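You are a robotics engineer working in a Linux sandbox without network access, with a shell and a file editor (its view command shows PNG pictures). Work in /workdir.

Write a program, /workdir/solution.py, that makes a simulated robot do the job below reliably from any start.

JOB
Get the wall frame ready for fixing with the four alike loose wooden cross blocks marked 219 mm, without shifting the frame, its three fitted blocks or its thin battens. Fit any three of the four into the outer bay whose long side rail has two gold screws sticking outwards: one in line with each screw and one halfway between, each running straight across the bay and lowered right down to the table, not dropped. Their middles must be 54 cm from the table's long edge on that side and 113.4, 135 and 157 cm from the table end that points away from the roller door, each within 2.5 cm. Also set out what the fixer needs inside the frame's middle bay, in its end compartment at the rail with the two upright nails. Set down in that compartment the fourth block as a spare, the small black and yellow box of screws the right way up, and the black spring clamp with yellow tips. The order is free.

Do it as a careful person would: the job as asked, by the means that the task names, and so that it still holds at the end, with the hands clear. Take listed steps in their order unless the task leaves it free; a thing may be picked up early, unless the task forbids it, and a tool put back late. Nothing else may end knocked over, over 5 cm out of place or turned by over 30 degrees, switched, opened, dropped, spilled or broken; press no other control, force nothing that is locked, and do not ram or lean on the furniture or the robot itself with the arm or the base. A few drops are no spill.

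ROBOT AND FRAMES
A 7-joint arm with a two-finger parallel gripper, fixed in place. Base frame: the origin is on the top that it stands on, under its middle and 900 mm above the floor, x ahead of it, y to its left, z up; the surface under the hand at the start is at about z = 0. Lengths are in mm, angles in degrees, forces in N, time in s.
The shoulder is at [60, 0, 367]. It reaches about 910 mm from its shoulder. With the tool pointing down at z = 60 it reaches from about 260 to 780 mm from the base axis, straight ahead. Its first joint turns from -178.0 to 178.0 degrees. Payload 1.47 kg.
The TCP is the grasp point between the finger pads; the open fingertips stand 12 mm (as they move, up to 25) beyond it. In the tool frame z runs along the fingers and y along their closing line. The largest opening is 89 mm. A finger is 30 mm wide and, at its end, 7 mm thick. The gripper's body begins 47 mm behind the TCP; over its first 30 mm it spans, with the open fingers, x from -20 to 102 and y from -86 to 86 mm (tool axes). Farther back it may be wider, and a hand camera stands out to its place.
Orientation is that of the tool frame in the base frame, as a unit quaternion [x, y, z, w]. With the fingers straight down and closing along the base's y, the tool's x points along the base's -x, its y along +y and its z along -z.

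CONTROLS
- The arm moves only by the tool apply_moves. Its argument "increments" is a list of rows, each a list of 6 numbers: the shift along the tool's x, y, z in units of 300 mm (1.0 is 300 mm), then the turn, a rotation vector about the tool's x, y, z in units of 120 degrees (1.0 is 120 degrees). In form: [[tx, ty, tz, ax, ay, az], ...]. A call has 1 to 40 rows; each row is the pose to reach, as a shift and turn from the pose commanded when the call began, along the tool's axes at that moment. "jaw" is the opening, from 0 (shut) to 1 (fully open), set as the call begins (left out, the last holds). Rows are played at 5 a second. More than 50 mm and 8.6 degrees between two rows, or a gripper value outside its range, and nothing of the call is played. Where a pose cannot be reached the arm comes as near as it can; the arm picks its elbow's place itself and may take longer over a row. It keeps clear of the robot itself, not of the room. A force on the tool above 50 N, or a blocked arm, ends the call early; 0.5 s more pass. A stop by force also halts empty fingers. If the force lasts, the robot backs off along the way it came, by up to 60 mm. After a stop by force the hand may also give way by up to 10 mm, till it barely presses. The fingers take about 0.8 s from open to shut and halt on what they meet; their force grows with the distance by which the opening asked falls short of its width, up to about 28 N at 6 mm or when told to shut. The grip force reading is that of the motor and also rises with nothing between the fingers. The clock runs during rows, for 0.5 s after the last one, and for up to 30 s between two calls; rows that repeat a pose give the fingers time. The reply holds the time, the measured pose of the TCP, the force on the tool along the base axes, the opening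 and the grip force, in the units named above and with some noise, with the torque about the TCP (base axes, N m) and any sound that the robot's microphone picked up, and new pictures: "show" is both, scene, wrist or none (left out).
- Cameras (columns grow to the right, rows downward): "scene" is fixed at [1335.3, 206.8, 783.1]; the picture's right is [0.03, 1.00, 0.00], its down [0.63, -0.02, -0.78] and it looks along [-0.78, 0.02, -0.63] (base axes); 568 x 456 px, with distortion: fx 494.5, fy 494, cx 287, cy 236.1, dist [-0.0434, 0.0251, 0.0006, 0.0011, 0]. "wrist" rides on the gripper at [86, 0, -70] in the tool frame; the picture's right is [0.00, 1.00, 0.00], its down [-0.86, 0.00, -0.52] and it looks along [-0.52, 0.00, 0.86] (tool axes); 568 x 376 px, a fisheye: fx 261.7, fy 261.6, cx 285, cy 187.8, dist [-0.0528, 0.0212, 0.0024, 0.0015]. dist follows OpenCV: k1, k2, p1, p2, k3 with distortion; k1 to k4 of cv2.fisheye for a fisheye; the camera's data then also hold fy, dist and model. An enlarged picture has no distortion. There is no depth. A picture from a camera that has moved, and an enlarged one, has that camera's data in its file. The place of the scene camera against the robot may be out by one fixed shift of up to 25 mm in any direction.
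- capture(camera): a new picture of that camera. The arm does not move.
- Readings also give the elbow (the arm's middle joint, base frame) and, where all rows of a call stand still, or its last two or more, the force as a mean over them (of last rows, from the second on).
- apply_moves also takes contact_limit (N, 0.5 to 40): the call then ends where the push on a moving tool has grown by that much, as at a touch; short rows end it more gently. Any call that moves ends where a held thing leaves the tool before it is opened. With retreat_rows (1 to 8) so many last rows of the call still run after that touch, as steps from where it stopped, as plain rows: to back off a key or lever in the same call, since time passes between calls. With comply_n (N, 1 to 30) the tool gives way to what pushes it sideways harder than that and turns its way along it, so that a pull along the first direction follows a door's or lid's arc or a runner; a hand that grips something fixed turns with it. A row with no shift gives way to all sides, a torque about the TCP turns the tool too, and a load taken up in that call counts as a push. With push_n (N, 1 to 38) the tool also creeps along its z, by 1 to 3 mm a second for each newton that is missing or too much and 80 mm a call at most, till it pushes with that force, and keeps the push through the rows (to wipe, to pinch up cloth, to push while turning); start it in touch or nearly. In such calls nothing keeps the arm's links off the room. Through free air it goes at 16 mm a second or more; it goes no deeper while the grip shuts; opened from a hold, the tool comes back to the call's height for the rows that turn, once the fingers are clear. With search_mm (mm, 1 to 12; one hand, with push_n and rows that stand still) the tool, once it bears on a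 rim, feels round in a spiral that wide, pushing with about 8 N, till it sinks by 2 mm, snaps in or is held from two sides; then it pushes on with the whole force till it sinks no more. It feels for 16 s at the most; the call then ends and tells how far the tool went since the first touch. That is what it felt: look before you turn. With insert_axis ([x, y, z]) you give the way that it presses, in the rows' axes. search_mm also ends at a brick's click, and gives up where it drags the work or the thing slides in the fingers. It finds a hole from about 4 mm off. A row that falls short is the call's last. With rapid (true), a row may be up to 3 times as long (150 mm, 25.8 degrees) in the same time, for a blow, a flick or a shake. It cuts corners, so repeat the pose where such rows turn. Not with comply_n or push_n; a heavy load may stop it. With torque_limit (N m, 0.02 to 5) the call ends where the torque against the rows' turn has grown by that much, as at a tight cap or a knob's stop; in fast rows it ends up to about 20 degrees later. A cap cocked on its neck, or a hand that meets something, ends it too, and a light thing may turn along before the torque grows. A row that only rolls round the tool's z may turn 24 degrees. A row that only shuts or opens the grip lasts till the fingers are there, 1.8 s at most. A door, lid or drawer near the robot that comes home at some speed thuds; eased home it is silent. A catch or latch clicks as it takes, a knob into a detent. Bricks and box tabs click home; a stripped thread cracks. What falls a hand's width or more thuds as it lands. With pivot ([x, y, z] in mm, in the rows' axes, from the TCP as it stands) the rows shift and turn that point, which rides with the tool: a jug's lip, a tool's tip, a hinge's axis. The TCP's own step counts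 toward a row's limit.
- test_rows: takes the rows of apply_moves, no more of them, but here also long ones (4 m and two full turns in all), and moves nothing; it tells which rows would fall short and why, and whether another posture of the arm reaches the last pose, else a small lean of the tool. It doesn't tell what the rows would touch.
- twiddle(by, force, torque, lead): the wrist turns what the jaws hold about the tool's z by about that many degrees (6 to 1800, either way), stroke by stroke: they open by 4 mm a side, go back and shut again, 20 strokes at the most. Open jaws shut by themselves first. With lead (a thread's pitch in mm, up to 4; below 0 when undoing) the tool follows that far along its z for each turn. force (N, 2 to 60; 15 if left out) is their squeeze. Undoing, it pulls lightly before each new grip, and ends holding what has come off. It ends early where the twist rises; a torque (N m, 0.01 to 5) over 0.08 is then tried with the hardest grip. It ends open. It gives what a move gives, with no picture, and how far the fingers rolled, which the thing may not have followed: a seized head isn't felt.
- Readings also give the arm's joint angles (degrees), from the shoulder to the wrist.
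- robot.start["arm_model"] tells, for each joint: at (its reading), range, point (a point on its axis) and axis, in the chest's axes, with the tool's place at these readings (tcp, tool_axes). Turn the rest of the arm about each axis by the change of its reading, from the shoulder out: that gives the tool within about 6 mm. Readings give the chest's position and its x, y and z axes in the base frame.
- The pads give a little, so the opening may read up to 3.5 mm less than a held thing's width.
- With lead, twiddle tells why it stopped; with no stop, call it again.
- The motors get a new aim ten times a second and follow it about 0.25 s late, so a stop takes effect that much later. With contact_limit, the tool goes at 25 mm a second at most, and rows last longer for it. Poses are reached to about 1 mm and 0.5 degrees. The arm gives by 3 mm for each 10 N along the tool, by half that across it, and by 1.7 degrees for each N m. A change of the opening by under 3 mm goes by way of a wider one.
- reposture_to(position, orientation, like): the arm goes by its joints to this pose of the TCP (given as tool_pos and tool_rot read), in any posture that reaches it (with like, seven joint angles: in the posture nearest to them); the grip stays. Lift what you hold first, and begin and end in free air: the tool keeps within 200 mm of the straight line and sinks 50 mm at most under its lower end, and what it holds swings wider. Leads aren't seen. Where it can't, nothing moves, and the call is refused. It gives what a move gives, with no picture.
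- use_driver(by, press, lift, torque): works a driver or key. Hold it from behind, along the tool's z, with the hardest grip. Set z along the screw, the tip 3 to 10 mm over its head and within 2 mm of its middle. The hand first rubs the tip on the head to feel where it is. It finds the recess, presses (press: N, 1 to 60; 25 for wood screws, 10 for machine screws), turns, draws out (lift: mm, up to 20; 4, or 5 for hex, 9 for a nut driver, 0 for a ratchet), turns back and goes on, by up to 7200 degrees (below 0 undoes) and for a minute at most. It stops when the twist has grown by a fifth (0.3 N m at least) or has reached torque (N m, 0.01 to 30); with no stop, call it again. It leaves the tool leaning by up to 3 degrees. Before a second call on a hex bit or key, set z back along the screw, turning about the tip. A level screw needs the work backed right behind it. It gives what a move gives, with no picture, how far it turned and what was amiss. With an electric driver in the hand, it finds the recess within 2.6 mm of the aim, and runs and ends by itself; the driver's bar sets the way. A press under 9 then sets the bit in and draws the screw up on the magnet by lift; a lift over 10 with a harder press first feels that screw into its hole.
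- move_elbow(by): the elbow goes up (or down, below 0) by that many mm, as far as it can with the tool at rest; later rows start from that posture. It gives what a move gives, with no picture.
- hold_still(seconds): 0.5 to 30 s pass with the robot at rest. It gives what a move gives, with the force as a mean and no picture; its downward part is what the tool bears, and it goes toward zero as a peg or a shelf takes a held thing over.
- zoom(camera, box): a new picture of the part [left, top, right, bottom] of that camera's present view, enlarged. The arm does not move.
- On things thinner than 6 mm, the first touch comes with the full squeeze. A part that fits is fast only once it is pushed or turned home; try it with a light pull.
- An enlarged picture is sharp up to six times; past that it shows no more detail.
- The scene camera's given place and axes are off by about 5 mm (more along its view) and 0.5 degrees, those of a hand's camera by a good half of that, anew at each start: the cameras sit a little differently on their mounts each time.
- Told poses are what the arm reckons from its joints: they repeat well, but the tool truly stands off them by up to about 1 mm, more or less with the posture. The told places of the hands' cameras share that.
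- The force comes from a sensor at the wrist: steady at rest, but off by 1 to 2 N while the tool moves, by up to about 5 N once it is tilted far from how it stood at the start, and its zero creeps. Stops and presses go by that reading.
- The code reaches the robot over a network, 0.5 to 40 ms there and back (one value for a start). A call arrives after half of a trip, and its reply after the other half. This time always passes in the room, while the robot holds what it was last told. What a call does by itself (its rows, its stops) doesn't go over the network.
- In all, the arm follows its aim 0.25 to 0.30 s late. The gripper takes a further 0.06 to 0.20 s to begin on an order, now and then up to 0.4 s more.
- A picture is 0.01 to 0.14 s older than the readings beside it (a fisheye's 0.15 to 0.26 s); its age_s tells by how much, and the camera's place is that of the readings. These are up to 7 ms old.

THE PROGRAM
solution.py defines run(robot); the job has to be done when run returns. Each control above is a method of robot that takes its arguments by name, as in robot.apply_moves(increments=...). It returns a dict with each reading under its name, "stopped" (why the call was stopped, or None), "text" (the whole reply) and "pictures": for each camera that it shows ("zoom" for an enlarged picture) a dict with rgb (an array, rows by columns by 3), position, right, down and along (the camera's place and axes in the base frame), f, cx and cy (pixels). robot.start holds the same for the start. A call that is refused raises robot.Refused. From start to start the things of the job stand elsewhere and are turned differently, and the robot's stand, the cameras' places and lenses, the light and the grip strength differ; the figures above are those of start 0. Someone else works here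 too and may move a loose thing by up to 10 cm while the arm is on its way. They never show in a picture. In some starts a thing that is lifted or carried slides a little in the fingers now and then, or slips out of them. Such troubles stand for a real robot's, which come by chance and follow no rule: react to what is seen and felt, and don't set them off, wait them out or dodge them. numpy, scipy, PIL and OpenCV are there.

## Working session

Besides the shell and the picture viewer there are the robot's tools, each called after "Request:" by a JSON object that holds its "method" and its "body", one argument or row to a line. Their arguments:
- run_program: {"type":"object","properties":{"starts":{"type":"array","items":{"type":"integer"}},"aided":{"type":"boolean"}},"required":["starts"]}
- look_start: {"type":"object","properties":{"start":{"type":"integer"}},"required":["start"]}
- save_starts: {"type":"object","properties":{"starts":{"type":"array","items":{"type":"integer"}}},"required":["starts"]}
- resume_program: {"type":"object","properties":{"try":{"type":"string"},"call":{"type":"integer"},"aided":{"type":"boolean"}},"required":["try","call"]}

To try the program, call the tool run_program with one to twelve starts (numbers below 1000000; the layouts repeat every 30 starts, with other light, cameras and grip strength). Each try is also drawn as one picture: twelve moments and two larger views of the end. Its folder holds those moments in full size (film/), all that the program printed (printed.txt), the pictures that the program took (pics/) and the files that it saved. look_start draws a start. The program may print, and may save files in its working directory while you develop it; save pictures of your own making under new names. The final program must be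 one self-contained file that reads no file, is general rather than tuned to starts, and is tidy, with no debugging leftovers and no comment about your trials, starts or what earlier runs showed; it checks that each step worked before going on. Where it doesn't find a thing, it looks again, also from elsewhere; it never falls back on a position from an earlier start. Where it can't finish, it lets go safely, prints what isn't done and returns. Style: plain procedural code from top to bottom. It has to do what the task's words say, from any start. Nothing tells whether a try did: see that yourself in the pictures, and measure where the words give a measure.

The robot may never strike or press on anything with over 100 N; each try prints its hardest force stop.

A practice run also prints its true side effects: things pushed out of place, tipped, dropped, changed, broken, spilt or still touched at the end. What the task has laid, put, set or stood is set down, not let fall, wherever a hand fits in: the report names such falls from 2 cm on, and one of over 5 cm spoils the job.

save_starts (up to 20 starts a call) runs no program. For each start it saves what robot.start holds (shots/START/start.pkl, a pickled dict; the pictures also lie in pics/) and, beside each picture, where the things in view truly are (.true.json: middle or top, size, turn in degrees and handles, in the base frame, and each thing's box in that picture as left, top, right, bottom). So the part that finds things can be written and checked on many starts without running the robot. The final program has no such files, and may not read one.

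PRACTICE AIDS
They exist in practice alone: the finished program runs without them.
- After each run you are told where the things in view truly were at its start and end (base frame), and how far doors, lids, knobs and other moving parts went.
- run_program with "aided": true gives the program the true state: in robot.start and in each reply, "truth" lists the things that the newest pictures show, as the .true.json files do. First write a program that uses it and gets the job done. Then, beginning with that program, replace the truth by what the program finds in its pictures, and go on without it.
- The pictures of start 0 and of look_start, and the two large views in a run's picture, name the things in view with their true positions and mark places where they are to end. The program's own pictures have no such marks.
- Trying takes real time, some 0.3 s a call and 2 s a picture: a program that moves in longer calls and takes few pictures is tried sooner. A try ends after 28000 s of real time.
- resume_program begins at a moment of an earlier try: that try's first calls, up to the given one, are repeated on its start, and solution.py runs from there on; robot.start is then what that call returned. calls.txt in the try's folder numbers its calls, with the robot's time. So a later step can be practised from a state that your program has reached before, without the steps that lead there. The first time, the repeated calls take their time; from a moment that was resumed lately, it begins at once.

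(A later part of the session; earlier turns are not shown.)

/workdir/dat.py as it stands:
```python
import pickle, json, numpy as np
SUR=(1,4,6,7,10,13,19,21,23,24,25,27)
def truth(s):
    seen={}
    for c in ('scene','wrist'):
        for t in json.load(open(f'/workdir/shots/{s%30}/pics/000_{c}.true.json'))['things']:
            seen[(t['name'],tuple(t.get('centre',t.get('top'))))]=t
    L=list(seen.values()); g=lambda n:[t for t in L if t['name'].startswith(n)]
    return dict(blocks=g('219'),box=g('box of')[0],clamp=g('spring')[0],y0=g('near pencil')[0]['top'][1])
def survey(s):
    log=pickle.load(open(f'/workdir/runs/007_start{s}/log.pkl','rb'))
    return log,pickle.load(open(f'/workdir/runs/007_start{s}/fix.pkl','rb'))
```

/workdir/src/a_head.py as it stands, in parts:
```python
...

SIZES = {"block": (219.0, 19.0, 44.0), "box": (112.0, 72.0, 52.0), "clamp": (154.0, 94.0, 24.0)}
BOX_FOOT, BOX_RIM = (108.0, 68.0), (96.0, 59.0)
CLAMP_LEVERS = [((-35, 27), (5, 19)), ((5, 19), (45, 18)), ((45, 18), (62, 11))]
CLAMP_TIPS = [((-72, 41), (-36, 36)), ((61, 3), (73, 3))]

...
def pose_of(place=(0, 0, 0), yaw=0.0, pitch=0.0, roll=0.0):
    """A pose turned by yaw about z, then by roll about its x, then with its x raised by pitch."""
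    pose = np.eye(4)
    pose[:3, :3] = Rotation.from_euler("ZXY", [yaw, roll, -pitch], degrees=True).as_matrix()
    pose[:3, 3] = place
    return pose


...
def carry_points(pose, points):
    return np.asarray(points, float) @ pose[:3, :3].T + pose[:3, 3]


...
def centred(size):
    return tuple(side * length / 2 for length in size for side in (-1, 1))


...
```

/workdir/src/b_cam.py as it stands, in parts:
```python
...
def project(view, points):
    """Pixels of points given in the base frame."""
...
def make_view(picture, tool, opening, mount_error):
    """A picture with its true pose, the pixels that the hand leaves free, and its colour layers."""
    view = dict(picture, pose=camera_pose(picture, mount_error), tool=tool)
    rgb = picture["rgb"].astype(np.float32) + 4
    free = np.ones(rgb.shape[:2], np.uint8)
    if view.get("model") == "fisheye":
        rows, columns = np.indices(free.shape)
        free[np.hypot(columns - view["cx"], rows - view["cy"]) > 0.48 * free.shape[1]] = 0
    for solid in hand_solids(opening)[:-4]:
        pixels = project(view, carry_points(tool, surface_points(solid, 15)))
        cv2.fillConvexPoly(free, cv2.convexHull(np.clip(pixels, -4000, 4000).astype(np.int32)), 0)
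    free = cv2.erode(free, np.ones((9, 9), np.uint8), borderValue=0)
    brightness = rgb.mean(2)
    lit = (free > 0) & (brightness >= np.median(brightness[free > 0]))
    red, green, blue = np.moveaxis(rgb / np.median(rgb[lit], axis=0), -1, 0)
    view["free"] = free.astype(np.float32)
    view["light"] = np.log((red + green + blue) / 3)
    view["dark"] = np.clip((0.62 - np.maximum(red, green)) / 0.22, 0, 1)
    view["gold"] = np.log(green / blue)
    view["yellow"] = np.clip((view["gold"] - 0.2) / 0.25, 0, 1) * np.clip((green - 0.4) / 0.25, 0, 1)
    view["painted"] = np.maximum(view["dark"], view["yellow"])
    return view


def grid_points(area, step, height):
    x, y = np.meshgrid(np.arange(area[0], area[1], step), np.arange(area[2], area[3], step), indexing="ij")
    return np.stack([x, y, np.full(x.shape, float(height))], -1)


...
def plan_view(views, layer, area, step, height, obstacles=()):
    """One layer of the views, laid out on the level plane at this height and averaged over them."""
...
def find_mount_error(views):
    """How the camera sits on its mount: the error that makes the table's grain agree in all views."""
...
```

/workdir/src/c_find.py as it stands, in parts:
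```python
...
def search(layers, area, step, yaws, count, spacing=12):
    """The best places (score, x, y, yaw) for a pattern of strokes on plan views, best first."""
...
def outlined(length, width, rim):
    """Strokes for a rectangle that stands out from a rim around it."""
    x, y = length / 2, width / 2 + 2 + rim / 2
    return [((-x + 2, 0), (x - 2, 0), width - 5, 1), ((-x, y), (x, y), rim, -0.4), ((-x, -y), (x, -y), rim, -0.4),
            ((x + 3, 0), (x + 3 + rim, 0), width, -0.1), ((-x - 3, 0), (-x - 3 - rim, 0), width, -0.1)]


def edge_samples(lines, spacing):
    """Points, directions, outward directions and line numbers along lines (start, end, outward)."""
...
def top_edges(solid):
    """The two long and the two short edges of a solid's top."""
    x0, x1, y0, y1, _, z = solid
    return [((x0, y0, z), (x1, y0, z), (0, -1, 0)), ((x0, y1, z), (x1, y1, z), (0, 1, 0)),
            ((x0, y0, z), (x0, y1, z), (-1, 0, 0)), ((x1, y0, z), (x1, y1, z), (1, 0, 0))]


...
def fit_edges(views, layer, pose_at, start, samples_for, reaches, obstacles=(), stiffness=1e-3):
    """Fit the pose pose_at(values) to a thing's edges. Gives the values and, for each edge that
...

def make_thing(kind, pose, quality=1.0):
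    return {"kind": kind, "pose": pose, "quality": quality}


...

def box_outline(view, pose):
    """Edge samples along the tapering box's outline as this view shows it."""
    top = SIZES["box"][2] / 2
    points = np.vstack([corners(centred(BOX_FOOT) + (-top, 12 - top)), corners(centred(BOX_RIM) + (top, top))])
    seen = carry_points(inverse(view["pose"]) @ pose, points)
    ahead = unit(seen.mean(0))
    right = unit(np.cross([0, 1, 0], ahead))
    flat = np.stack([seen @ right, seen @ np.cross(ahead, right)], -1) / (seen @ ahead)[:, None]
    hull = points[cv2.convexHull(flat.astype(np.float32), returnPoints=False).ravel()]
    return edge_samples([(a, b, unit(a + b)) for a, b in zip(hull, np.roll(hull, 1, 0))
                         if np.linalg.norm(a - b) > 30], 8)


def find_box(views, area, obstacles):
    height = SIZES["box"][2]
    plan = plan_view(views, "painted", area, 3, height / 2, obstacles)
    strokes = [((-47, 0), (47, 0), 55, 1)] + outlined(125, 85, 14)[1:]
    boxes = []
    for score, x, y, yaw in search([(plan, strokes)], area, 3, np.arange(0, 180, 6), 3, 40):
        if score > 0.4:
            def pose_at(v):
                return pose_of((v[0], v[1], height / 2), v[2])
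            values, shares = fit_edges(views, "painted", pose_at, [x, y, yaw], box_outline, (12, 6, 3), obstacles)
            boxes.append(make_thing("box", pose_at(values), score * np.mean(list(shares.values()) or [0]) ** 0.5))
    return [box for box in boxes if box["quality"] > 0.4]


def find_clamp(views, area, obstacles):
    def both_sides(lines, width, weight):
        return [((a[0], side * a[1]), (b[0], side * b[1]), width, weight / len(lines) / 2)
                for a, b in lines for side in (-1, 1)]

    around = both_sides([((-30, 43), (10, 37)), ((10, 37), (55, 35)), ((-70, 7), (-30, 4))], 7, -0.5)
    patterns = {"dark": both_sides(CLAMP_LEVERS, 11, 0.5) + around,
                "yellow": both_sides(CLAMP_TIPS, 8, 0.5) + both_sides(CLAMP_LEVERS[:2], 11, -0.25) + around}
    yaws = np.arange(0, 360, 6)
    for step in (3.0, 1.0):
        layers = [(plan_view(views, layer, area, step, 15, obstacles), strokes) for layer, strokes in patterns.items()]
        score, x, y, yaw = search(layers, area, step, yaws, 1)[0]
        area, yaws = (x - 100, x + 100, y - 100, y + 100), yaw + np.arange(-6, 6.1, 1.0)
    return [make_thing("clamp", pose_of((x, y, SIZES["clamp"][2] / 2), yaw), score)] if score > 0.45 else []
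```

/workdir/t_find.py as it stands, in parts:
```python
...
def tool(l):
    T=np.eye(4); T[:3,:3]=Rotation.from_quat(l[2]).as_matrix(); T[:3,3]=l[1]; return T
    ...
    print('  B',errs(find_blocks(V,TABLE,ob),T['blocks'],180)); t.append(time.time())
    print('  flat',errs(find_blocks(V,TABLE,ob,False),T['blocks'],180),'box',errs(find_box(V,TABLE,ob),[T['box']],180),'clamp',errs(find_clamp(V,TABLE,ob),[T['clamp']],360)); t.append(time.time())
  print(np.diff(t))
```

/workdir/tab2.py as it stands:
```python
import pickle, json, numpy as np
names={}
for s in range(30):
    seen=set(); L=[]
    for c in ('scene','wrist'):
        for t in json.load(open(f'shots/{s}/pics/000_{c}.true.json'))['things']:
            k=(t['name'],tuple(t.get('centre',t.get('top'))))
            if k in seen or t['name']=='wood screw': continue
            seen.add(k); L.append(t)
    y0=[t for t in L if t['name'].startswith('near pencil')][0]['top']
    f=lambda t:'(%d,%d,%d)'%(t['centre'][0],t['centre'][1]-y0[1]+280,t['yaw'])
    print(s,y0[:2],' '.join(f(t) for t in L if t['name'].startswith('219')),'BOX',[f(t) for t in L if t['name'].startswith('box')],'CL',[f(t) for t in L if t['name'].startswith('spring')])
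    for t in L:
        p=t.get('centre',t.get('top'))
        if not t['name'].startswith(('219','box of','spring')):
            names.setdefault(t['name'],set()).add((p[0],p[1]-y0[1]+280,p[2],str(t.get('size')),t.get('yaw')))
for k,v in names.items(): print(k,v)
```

View /workdir/start0/pics/000_scene.png

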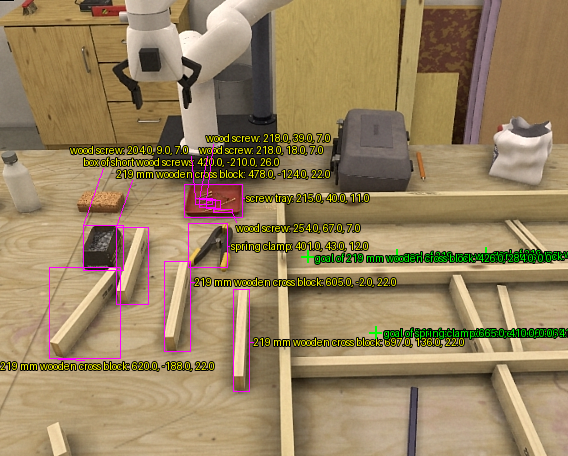

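```bash
cd /workdir && python3 tab2.py; cat shots/0/pics/000_scene.true.json | python3 -c "
import json,sys
d=json.load(sys.stdin)
print([k for k in d])
for t in d['things']: print({k:v for k,v in t.items() if k!='box'})
" | cut -c1-260; ls runs/007_start6 runs/007_start6/pics
```

```text
0 [426.0, 280.0] (697,136,0) (605,-2,0) (478,-124,0) (620,-188,-17) BOX ['(420,-210,0)'] CL ['(401,43,165)']
1 [426.0, 230.0] (721,150,0) (553,5,0) (639,-29,0) (682,-137,144) BOX ['(396,-208,-50)'] CL ['(375,-6,-66)']
2 [426.0, 280.0] (633,109,0) (599,54,0) (695,-18,0) (621,-98,21) BOX ['(438,-209,87)'] CL ['(344,20,80)']
3 [426.0, 180.0] (679,137,0) (539,26,0) (596,-75,0) (571,-128,170) BOX ['(420,-210,0)'] CL ['(357,-19,79)']
4 [426.0, 230.0] (744,94,0) (610,24,0) (469,-97,0) (669,-118,62) BOX ['(405,-199,131)'] CL ['(387,30,-33)']
5 [426.0, 180.0] (686,117,0) (587,52,0) (741,-58,0) (606,-136,-174) BOX ['(420,-210,0)'] CL ['(384,-21,21)']
6 [426.0, 180.0] (709,180,0) (629,-9,0) (620,-80,0) (661,-185,-42) BOX ['(420,-210,0)'] CL ['(395,-62,-70)']
7 [426.0, 230.0] (757,129,0) (605,-5,0) (697,-41,0) (633,-190,-25) BOX ['(420,-210,0)'] CL ['(380,5,-152)']
8 [426.0, 230.0] (618,128,0) (594,58,0) (709,-31,0) (631,-152,-9) BOX ['(434,-193,-170)'] CL ['(378,1,90)']
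9 [426.0, 230.0] (745,146,0) (545,59,0) (708,-31,0) (664,-179,142) BOX ['(418,-228,30)'] CL ['(365,40,-69)']
10 [426.0, 280.0] (686,144,0) (621,-49,0) (630,-93,0) (656,-136,175) BOX ['(412,-211,103)'] CL ['(384,2,-107)']
11 [426.0, 230.0] (760,134,0) (586,-19,0) (534,-117,0) (657,-184,3) BOX ['(420,-210,0)'] CL ['(374,15,9)']
12 [426.0, 230.0] (753,104,0) (643,57,0) (625,-41,0) (678,-155,169) BOX ['(420,-210,0)'] CL ['(405,18,56)']
13 [426.0, 230.0] (609,104,0) (565,14,0) (445,-105,0) (589,-193,-155) BOX ['(401,-216,-34)'] CL ['(378,1,90)']
14 [426.0, 230.0] (701,92,0) (561,-36,0) (646,-106,0) (636,-163,-9) BOX ['(411,-194,162)'] CL ['(387,-6,-69)']
15 [426.0, 180.0] (722,112,0) (616,-18,0) (664,-86,0) (612,-161,-9) BOX ['(420,-210,0)'] CL ['(399,-52,-115)']
16 [426.0, 280.0] (725,140,0) (588,56,0) (694,-38,0) (708,-168,-153) BOX ['(410,-197,-121)'] CL ['(391,38,-38)']
17 [426.0, 180.0] (654,115,0) (595,-30,0) (572,-74,0) (655,-135,170) BOX ['(430,-196,10)'] CL ['(389,26,-173)']
18 [426.0, 180.0] (660,100,0) (556,58,0) (594,-81,0) (692,-151,-14) BOX ['(400,-206,106)'] CL ['(385,-41,-153)']
19 [426.0, 230.0] (726,119,0) (621,29,0) (630,-31,0) (661,-139,-179) BOX ['(428,-198,-119)'] CL ['(371,7,-137)']
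20 [426.0, 230.0] (636,109,0) (615,53,0) (634,-60,0) (621,-141,-6) BOX ['(420,-210,0)'] CL ['(404,-38,-111)']
21 [426.0, 230.0] (726,121,0) (582,-49,0) (682,-86,0) (707,-130,2) BOX ['(414,-202,100)'] CL ['(368,-17,66)']
22 [426.0, 230.0] (689,156,0) (563,-51,0) (586,-115,0) (620,-170,0) BOX ['(409,-227,-55)'] CL ['(383,-42,-79)']
23 [426.0, 230.0] (702,117,0) (543,-14,0) (715,-61,0) (739,-165,152) BOX ['(432,-229,-107)'] CL ['(379,8,-105)']
24 [426.0, 180.0] (737,118,0) (604,-9,0) (469,-70,0) (646,-152,-78) BOX ['(420,-210,0)'] CL ['(396,30,-122)']
25 [426.0, 280.0] (584,135,0) (565,14,0) (651,-91,0) (673,-160,178) BOX ['(396,-191,80)'] CL ['(369,37,-101)']
26 [426.0, 180.0] (724,160,0) (621,36,0) (665,-57,0) (609,-164,171) BOX ['(404,-197,49)'] CL ['(389,-13,53)']
27 [426.0, 280.0] (630,161,0) (591,-52,0) (668,-118,0) (639,-183,-7) BOX ['(420,-210,0)'] CL ['(377,-91,170)']
28 [426.0, 280.0] (616,152,0) (576,-28,0) (581,-82,0) (620,-170,0) BOX ['(433,-198,16)'] CL ['(375,1,-122)']
29 [426.0, 230.0] (707,107,0) (619,41,0) (625,-127,0) (706,-191,-14) BOX ['(420,-210,0)'] CL ['(383,29,4)']
far pencil-marked block position {(426.0, 720.0, 0.0, '[221.0, 32.0]', 0.0)}
middle pencil-marked block position {(426.0, 500.0, 0.0, '[221.0, 32.0]', 0.0)}
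near pencil-marked block position {(426.0, 280.0, 0.0, '[221.0, 32.0]', 0.0)}
middle frame bay {(665.0, 410.0, 0.0, '[200.0, 340.0]', 0.0)}
screw tray {(215.0, 40.0, 11.0, '[130.0, 150.0, 22.0]', 0.0)}
misplaced screw {(410.0, 235.0, 64.0, '[50.0, 8.0, 7.0]', 90.0)}
near started screw {(282.0, 280.0, 26.0, 'None', None)}
right case latch {(135.0, 376.0, 79.0, 'None', None)}
left proud nail {(546.0, 220.0, 105.0, 'None', None)}
tool case lid {(37.0, 498.0, 111.0, 'None', None)}
tool case {(36.0, 490.0, 36.0, '[330.0, 225.0, 72.0]', -9.0)}
tool case handle {(20.0, 386.0, 23.0, 'None', None)}
sanding block {(215.0, -270.0, 15.0, '[110.0, 62.0, 30.0]', 85.0)}
far started screw {(282.0, 720.0, 26.0, 'None', None)}
right proud nail {(784.0, 220.0, 105.0, 'None', None)}
glue bottle cap {(220.0, -470.0, 164.0, '[34.0, 34.0, 16.0]', -80.0)}
left case latch {(-93.0, 412.0, 79.0, 'None', None)}
['time_s', 'things']
{'name': '219 mm wooden cross block', 'centre': [697.0, 136.0, 22.0], 'size': [219.0, 19.0, 44.0], 'yaw': 0.0, 'tilt': 0, 'foot_top_z': [0.0, 44.0]}
{'name': 'far pencil-marked block position', 'top': [426.0, 720.0, 0.0], 'size': [221.0, 32.0], 'yaw': 0.0}
{'name': '219 mm wooden cross block', 'centre': [605.0, -2.0, 22.0], 'size': [219.0, 19.0, 44.0], 'yaw': 0.0, 'tilt': 0, 'foot_top_z': [0.0, 44.0]}
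{'name': 'middle pencil-marked block position', 'top': [426.0, 500.0, 0.0], 'size': [221.0, 32.0], 'yaw': 0.0}
{'name': '219 mm wooden cross block', 'centre': [478.0, -124.0, 22.0], 'size': [219.0, 19.0, 44.0], 'yaw': 0.0, 'tilt': 0, 'foot_top_z': [0.0, 44.0]}
{'name': 'near pencil-marked block position', 'top': [426.0, 280.0, 0.0], 'size': [221.0, 32.0], 'yaw': 0.0}
{'name': '219 mm wooden cross block', 'centre': [620.0, -188.0, 22.0], 'size': [219.0, 19.0, 44.0], 'yaw': -17.0, 'tilt': 0, 'foot_top_z': [0.0, 44.0]}
{'name': 'middle frame bay', 'top': [665.0, 410.0, 0.0], 'size': [200.0, 340.0], 'yaw': 0.0}
{'name': 'box of short wood screws', 'centre': [420.0, -210.0, 26.0], 'size': [112.0, 72.0, 52.0], 'yaw': 0.0, 'tilt': 0, 'foot_top_z': [0.0, 52.0]}
{'name': 'spring clamp', 'centre': [401.0, 43.0, 12.0], 'size': [152.0, 43.0, 23.0], 'yaw': 165.0, 'tilt': 1, 'foot_top_z': [-1.0, 26.0], 'handles': [[442.0, 55.0, 12.0]]}
{'name': 'wood screw', 'centre': [254.0, 18.0, 7.0], 'size': [50.0, 8.0, 7.0], 'yaw': -70.0, 'tilt': 2, 'foot_top_z': [2.0, 11.0]}
{'name': 'wood screw', 'centre': [254.0, 67.0, 7.0], 'size': [50.0, 8.0, 7.0], 'yaw': 101.0, 'tilt': 2, 'foot_top_z': [2.0, 11.0]}
{'name': 'wood screw', 'centre': [218.0, 18.0, 7.0], 'size': [50.0, 8.0, 7.0], 'yaw': -56.0, 'tilt': 2, 'foot_top_z': [2.0, 11.0]}
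{'name': 'wood screw', 'centre': [218.0, 39.0, 7.0], 'size': [50.0, 8.0, 7.0], 'yaw': 135.0, 'tilt': 2, 'foot_top_z': [2.0, 11.0]}
{'name': 'wood screw', 'centre': [204.0, 9.0, 7.0], 'size': [50.0, 8.0, 7.0], 'yaw': 114.0, 'tilt': 2, 'foot_top_z': [2.0, 11.0]}
{'name': 'screw tray', 'centre': [215.0, 40.0, 11.0], 'size': [130.0, 150.0, 22.0], 'yaw': 0.0, 'tilt': 0, 'foot_top_z': [0.0, 22.0]}
runs/007_start6:
calls.txt
film
film.png
fix.pkl
log.pkl
pics
printed.txt
solution.py

runs/007_start6/pics:
000_scene.json
000_scene.png
000_wrist.json
000_wrist.png
003_wrist.json
003_wrist.png
007_wrist.json
007_wrist.png
011_wrist.json
011_wrist.png
014_wrist.json
014_wrist.png
018_wrist.json
018_wrist.png
021_wrist.json
021_wrist.png
022_zoom.json
022_zoom.png
023_zoom.json
023_zoom.png
024_zoom.json
024_zoom.png
```

```bash
cd /workdir && cat > t_box.py <<'EOF'
from t_find import *
rows=[]
for s in (1,4,7,13,23,27):
    log,_=survey(s); T=truth(s)
    V=[make_view(l[3]['wrist'],tool(l),88.8,np.zeros(6)) for l in log[:2]]
    ims=[]
    for v in V:
        u=project(v,np.array([T['box']['centre']],float))[0].astype(int)
        def cut(im):
            im=cv2.copyMakeBorder(im,80,80,80,80,cv2.BORDER_REPLICATE); return im[u[1]+20:u[1]+140,u[0]+20:u[0]+140]
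        g=lambda a:cv2.cvtColor((np.clip(a,0,1)*255).astype(np.uint8),cv2.COLOR_GRAY2BGR)
        grey=np.clip((-v['gold']-0.1)/0.15,0,1)
        ims+=[cut(v['rgb'][...,::-1].copy()),cut(g(v['dark'])),cut(g(grey)),cut(g(np.maximum(grey,v['painted'])))]
    rows.append(np.hstack(ims))
cv2.imwrite('v/box.png',np.vstack(rows))
EOF
python3 t_box.py
```

```text
(no output)
```

View /workdir/v/box.png

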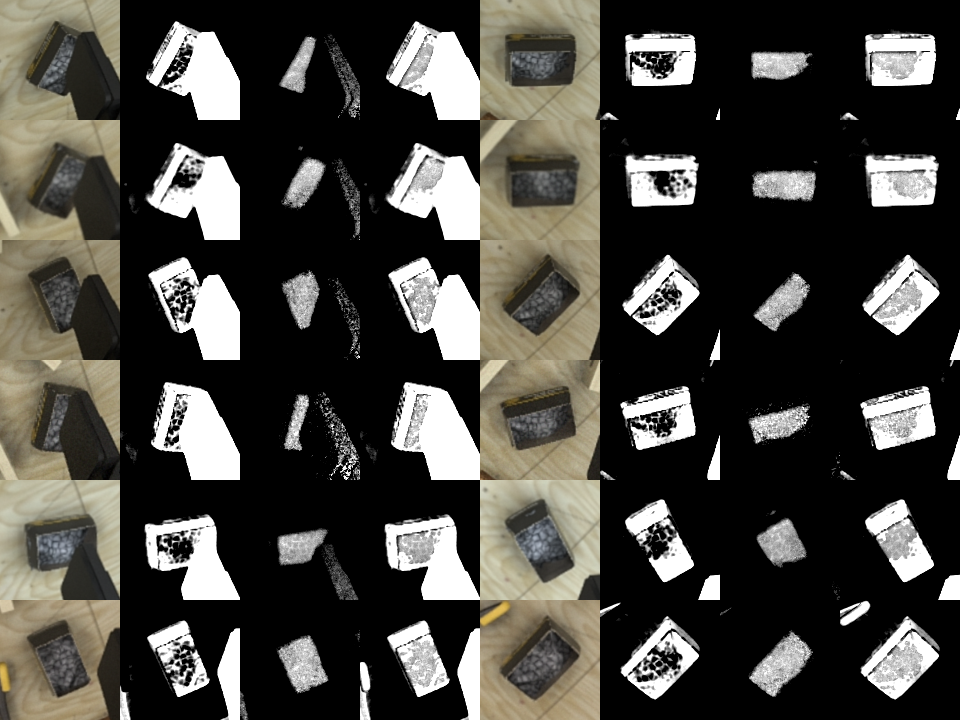

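```bash
cd /workdir && python3 - <<'EOF'
import re
b=open('src/b_cam.py').read()
b=b.replace('''    view["painted"] = np.maximum(view["dark"], view["yellow"])
''','''    view["grey"] = np.clip((-view["gold"] - 0.08) / 0.1, 0, 1)
    view["painted"] = np.maximum.reduce([view["dark"], view["yellow"], view["grey"]])
''')
open('src/b_cam.py','w').write(b)
c=open('src/c_find.py').read()
i=c.index('def make_thing'); j=c.index('def box_outline')
c=c[:i]+'''def make_thing(kind, size, x, y, yaw, quality=1.0):
    return {"kind": kind, "size": size, "pose": pose_of((x, y, size[2] / 2), yaw), "quality": quality}


def thing_solids(thing):
    return CLAMP_SOLIDS if thing["kind"] == "clamp" else [centred(thing["size"])]


def obstacles_of(things):
    return [(thing["pose"], solid) for thing in things for solid in thing_solids(thing)]


def fit_block(views, size, x, y, yaw, obstacles):
    """A block of this size near this place, fitted to the edges of its light top."""
    samples = edge_samples(top_edges(centred(size)), 12)
    values, shares = fit_edges(views, "light", lambda v: pose_of((v[0], v[1], size[2] / 2), v[2]), [x, y, yaw],
                               lambda *_: samples, (7, 3, 1.5), obstacles)
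    sides, ends = [shares.get(k, 0) for k in (0, 1)], [shares[k] for k in (2, 3) if k in shares] or [0]
    return make_thing("block", size, *values, min(np.mean(sides), 0.25 + min(sides), 0.35 + np.mean(ends)))


def find_blocks(views, area, obstacles, size=UPRIGHT):
    plan = plan_view(views, "light", area, 2.5, size[2], obstacles)
    found = search([(plan, outlined(size[0], size[1], 7))], area, 2.5, np.arange(0, 180, 2.5), 14)
    blocks = [fit_block(views, size, x, y, yaw, obstacles) for score, x, y, yaw in found if score > 0.07]
    return [block for block in blocks if block["quality"] > 0.7]


'''+c[j:]
c=c.replace('top = SIZES["box"][2] / 2','top = BOX[2] / 2').replace('height = SIZES["box"][2]','height = BOX[2]')
i=c.index('def find_box'); j=c.index('def find_clamp')
c=c[:i]+'''def find_box(views, area, obstacles):
    """The box of screws, standing with its grey contents up."""
    body = [((-47, 0), (47, 0), 55, 0.7)] + outlined(125, 85, 14)[1:]
    layers = [(plan_view(views, "painted", area, 3, BOX[2] / 2, obstacles), body),
              (plan_view(views, "grey", area, 3, BOX[2] - 8, obstacles), [((-35, 0), (35, 0), 36, 0.3)])]
    boxes = []
    for score, x, y, yaw in search(layers, area, 3, np.arange(0, 180, 6), 3, 40):
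        if score > 0.5:
            values, shares = fit_edges(views, "painted", lambda v: pose_of((v[0], v[1], BOX[2] / 2), v[2]),
                                       [x, y, yaw], box_outline, (12, 6, 3), obstacles)
            boxes.append(make_thing("box", BOX, *values, score * np.mean(list(shares.values()) or [0]) ** 0.5))
    return [box for box in boxes if box["quality"] > 0.45]


'''+c[j:]
c=c.replace('make_thing("clamp", pose_of((x, y, SIZES["clamp"][2] / 2), yaw), score)','make_thing("clamp", CLAMP, x, y, yaw, score)')
open('src/c_find.py','w').write(c)
a=open('src/a_head.py').read()
a=a.replace('''SIZES = {"block": (219.0, 19.0, 44.0), "box": (112.0, 72.0, 52.0), "clamp": (154.0, 94.0, 24.0)}
''','''UPRIGHT, FLAT = (219.0, 19.0, 44.0), (219.0, 44.0, 19.0)
BOX, CLAMP = (112.0, 72.0, 52.0), (154.0, 94.0, 24.0)
''').replace('''CLAMP_TIPS =''','''CLAMP_SOLIDS = [(-77, -15, -47, 47, -12, 12), (-15, 77, -29, 29, -12, 12)]
CLAMP_TIPS =''')
open('src/a_head.py','w').write(a)
t=open('t_find.py').read().replace('ob,False)','ob,FLAT)')
open('t_find.py','w').write(t)
EOF
python3 t_find.py 2>&1 | cut -c1-260
```

```text
1 frame [-0.6  0. ] -0.02 screws [ 51. 490.]
  B (-0.6 1.0 -0.0 q1.00) (-0.3 0.7 -0.1 q1.00) (1.1 -0.4 -0.1 q1.00) (-0.7 0.9 0.0 q1.00) (-58.4 452.0 -0.1 q1.00) (-47.8 0.7 -0.2 q0.85) (-273.2 657.0 10.2 q0.74) (-77.0 708.2 -7.1 q0.79) (-41.1 703.6 -7.1 q0.90) (-11.6 700.0 -7.0 q1.00)
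  flat  box (-0.5 0.0 0.8 q0.69) clamp (0.2 -24.2 -1.0 q0.80)
4 frame [-0.3 -0.4] -0.15 screws [ 50. 489.]
  B (-0.5 1.1 -0.4 q1.00) (-0.8 -0.5 0.0 q1.00) (-79.7 506.3 -0.4 q1.00) (-0.3 -0.2 -0.0 q1.00) (-0.5 0.2 -0.2 q0.99) (-293.9 709.6 9.6 q0.97) (-98.9 761.8 -7.3 q0.82) (-70.7 758.3 -7.4 q0.87) (-319.6 703.9 11.8 q0.83) (-33.0 753.6 -7.1 q1.00) (-98.0 806.1 4.1
  flat  box (0.4 0.6 0.6 q0.60) clamp (0.3 -22.5 -1.0 q0.80)
6 frame [0.  0.5] 0.1 screws [ 51.5 491.5]
  B (-0.3 1.3 -0.4 q1.00) (0.5 1.2 0.1 q1.00) (0.7 1.0 0.1 q1.00) (0.0 1.6 0.0 q1.00) (-65.5 684.8 -6.7 q0.78) (-37.2 681.4 -6.7 q0.90) (-35.0 732.1 4.2 q0.86) (0.0 677.1 -6.6 q1.00)
  flat  box (-0.8 0.1 -0.2 q0.68) clamp (0.9 -23.8 0.0 q0.71)
7 frame [-0.5 -0.8] -0.06 screws [ 51.  489.5]
  B (-0.0 -0.1 -0.0 q1.00) (-0.6 0.0 -0.3 q1.00) (-0.6 0.2 -0.0 q1.00) (-0.7 -0.2 0.0 q1.00) (-94.6 471.7 -0.2 q1.00) (-308.9 676.3 9.2 q0.76) (-112.4 727.9 -7.1 q0.78) (-76.9 723.5 -7.1 q0.89) (-332.7 670.5 11.9 q0.75) (-112.0 772.3 4.4 q0.81) (-82.6 774.7 4.
  flat  box (-2.0 -0.0 0.9 q0.73) clamp (2.6 -22.9 -1.0 q0.81)
10 frame [ 0.4 -0.4] -0.01 screws [ 50.5 490. ]
  B (0.4 0.2 -0.1 q1.00) (-0.2 -0.7 -0.2 q1.00) (0.4 -0.1 -0.0 q1.00) (0.3 0.5 0.0 q1.00) (-23.6 458.0 -0.2 q1.00) (-237.3 657.2 9.3 q0.85) (-261.9 650.8 12.1 q0.75) (-41.4 709.4 -6.6 q0.85) (-12.1 706.5 -7.2 q0.90)
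  flat (-251.3 695.8 10.3 q0.81) box (0.5 -0.3 -4.0 q0.74) clamp (1.0 -23.7 -0.0 q0.80)
13 frame [0.4 0.6] -0.06 screws [ 51.  490.5]
  B (0.2 0.2 -0.1 q1.00) (0.5 0.7 -0.0 q1.00) (-0.0 -0.1 -0.3 q1.00) (0.0 0.3 -0.0 q1.00) (-160.8 705.3 10.5 q0.82) (36.1 756.3 -7.1 q0.81) (-185.1 700.4 10.8 q0.89) (72.6 751.6 -6.9 q0.93) (101.6 748.2 -7.0 q1.00) (-160.6 727.2 10.9 q0.72)
  flat  box (-0.2 -0.2 0.2 q0.67) clamp (2.0 -20.0 -1.0 q0.82)
19 frame [-0.8 -1.7] -0.09 screws [ 50.  488.5]
  B (1.3 0.7 -0.2 q1.00) (-0.9 -1.0 0.1 q1.00) (-64.0 479.6 -0.2 q0.99) (-0.7 -1.2 0.0 q1.00) (-1.2 -1.3 0.0 q1.00) (-277.4 683.3 9.2 q0.79) (-81.5 734.7 -7.1 q0.82) (-45.7 730.3 -7.0 q0.93) (-35.5 729.0 -7.0 q1.00) (-301.9 677.7 12.1 q0.75) (-16.3 726.6 -7.1 
  flat  box (1.8 0.3 1.5 q0.73) clamp (3.6 -22.5 -1.0 q0.83)
21 frame [ 0.9 -0.7] -0.08 screws [ 51.5 491.5]
  B (0.3 -1.2 -0.2 q1.00) (0.5 -1.1 -0.2 q1.00) (0.4 -1.3 0.3 q1.00) (0.9 -0.9 -0.1 q1.00) (-61.1 481.0 -0.2 q1.00) (-40.1 -1.0 -0.2 q0.72) (-276.4 686.0 9.3 q0.82) (-49.5 734.2 -7.1 q0.89) (-79.9 737.7 -7.0 q0.78) (-301.0 681.8 9.3 q0.81) (-14.1 729.8 -7.1 q1
  flat  box (-1.4 -0.1 1.1 q0.78) clamp (1.3 -20.2 0.0 q0.79)
23 frame [1.5 0.4] -0.05 screws [ 51.5 492.5]
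  B (-1.4 -0.1 -0.1 q1.00) (1.3 -0.1 -0.2 q1.00) (1.4 -0.4 -0.1 q1.00) (2.0 0.3 0.0 q1.00) (-36.6 486.7 -0.2 q1.00) (-252.4 691.9 11.4 q0.97) (-284.7 685.5 11.1 q0.86) (-55.9 743.8 -7.1 q0.78) (-18.7 739.3 -7.1 q0.89) (10.0 735.8 -6.7 q1.00) (-210.1 698.3 9.8 
  flat (-266.2 726.5 10.8 q0.81) (-282.2 723.5 11.0 q0.75) box (0.3 -1.4 -3.3 q0.73) clamp (1.1 -23.5 -1.0 q0.81)
24 frame [ 0.2 -1.2] -0.11 screws [ 50.5 489.5]
  B (0.8 -0.9 -0.1 q1.00) (-72.5 482.5 -0.2 q1.00) (-0.2 -1.3 -0.1 q1.00) (-0.3 -1.0 -0.2 q1.00) (-0.1 -1.2 -0.0 q1.00) (-45.5 -0.8 -0.1 q0.80) (-288.1 691.7 9.4 q0.83) (-91.2 743.2 -7.0 q0.79) (59.4 -1.2 -0.2 q0.78) (-55.2 738.9 -7.1 q0.90) (-45.9 737.7 -7.2 
  flat  box (-2.4 -0.9 -0.3 q0.69) clamp (2.1 -22.3 -1.0 q0.79)
25 frame [-0.  -1.1] -0.06 screws [ 50.5 489. ]
  B (-0.1 -0.6 -0.0 q1.00) (0.1 0.4 0.3 q1.00) (-0.0 -0.6 0.0 q1.00) (0.1 -0.4 -0.0 q1.00) (78.8 465.5 -0.2 q1.00) (-134.9 664.5 9.4 q0.85) (-159.1 659.2 12.0 q0.85) (61.0 716.8 -7.2 q0.79) (88.3 713.5 -7.1 q0.90) (126.6 708.7 -7.1 q1.00) (-135.1 685.9 9.4 q0.
  flat (-148.0 701.6 8.8 q0.75) box (-0.5 -1.0 2.0 q0.77) clamp (1.4 -23.1 -1.0 q0.83)
27 frame [-2.3 -1.2] 0.02 screws [ 51.5 489.5]
  B (-2.4 0.9 0.1 q1.00) (-2.4 0.3 0.1 q1.00) (-2.2 0.7 -0.2 q1.00) (-2.1 0.6 0.1 q1.00) (29.4 439.5 -0.2 q1.00) (-42.4 0.8 -0.2 q0.81) (-184.1 638.5 9.8 q0.97) (-208.3 633.8 11.9 q0.94) (47.2 686.6 -7.1 q0.86) (11.7 691.3 -7.4 q0.81) (77.3 682.9 -7.1 q1.00) (
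  flat (-196.8 676.9 10.4 q0.92) box (-3.3 1.1 0.4 q0.71) clamp (3.8 -21.7 1.0 q0.78)
[2.  1.3 3.3 5.9]
```

```bash
cd /workdir && python3 - <<'EOF'
import pickle
s=pickle.load(open('shots/0/start.pkl','rb'))
print({k:(v if k not in('pictures','text','truth') else '...') for k,v in s.items()})
EOF
cat ex4.py; python3 - <<'EOF'
import sys; sys.path.insert(0,'/workdir')
import os; os.chdir('/workdir')
from t_find import *
# plan view of the clamp in its own axes
ims=[]
for s in (1,7,23):
    log,_=survey(s)
    V=[make_view(l[3]['wrist'],tool(l),88.8,np.zeros(6)) for l in log[:5]]
    e=find_mount_error(V); V=[make_view(l[3]['wrist'],tool(l),88.8,e) for l in log[:5]]
    c=find_clamp(V,(250,550,-200,200),[])[0]
    P=carry_points(c['pose'],grid_points((-100,100,-70,70),0.5,6))
    im=cv2.remap(V[1]['rgb'][...,::-1].copy(),*np.moveaxis(project(V[1],P),-1,0),cv2.INTER_CUBIC)
    for x in range(-80,81,20): cv2.line(im,(0,200+2*x),(8,200+2*x),(0,0,255),1); cv2.putText(im,str(x),(10,204+2*x),0,0.35,(0,0,255))
    for y in (-28,28): cv2.line(im,(140+2*y,190),(140+2*y,260),(0,255,0),1)
    ims.append(im)
cv2.imwrite('v/clamp.png',np.hstack(ims))
EOF
```

```text
{'stopped': None, 'text': '...', 'time_s': 0.0, 'tool_pos': [376.9, -19.1, 373.8], 'tool_rot': [0.0, 1.0, 0.0, 0.0], 'contact_force': [0.0, 0.0, 0.0], 'torque': [0.0, 0.0, 0.0], 'grip_width': 88.7, 'finger_force': 0.0, 'joint angles': [-74.3, -56.7, 48.1, 135.0, 38.4, 90.5, 137.5], 'elbow': [36.1, 227.8, 557.0], 'chest position': [-0.1, 0.0, 367.0], 'chest axes': [[1.0, 0.0, 0.0], [0.0, 1.0, 0.0], [0.0, 0.0, 1.0]], 'pictures': '...', 'arm_model': {'at': [-74.29, -56.74, 48.05, 134.96, 38.45, 90.49, 137.49], 'range': [[-175.0, 175.0], [-116.0, 118.0], [-175.0, 175.0], [-3.0, 181.0], [-175.0, 175.0], [-95.0, 178.0], [-175.0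, 175.0]], 'point': [[60.0, 0.0, 0.0], [60.0, 0.0, 0.0], [-6.3, 235.8, 160.7], [36.5, 227.9, 190.1], [321.1, 32.2, 253.5], [321.1, 32.2, 253.5], [377.0, -19.2, 156.4]], 'axis': [[0.0, 0.0, 1.0], [0.9627, 0.2708, 0.0], [-0.2264, 0.8049, 0.5485], [0.5331, 0.5737, -0.6219], [0.7368, -0.6761, 0.0079], [0.6761, 0.7368, -0.0002], [-0.0006, 0.0003, -1.0]], 'slides': [False, False, False, False, False, False, False], 'tcp': [376.9, -19.1, 6.6], 'tool_axes': [[-1.0, 0.0006, 0.0006], [0.0006, 1.0, 0.0003], [-0.0006, 0.0003, -1.0]]}}
def run(robot):
    S['r']=robot.start; log=[]
    def keep(tag,r): log.append((tag,S['r']['tool_pos'],S['r']['tool_rot'],r['pictures'],r.get('truth')))
    for c,yaw,pitch in (([600,-200,400],-25,25),([500,-100,380],40,10),([620,50,400],-30,25),([480,220,400],70,15),([560,430,400],20,25),([290,450,380],0,15)):
        q=ik(robot.start['arm_model'],*cam_at(c,yaw,pitch)); rep(robot,*cam_at(c,yaw,pitch),q); keep('w',robot.capture(camera='wrist'))
    for u in (130,285,440):
        keep('z',robot.zoom(camera='wrist',box=[u-85,70,u+85,170]))
    pickle.dump(log,open('log.pkl','wb'))
```

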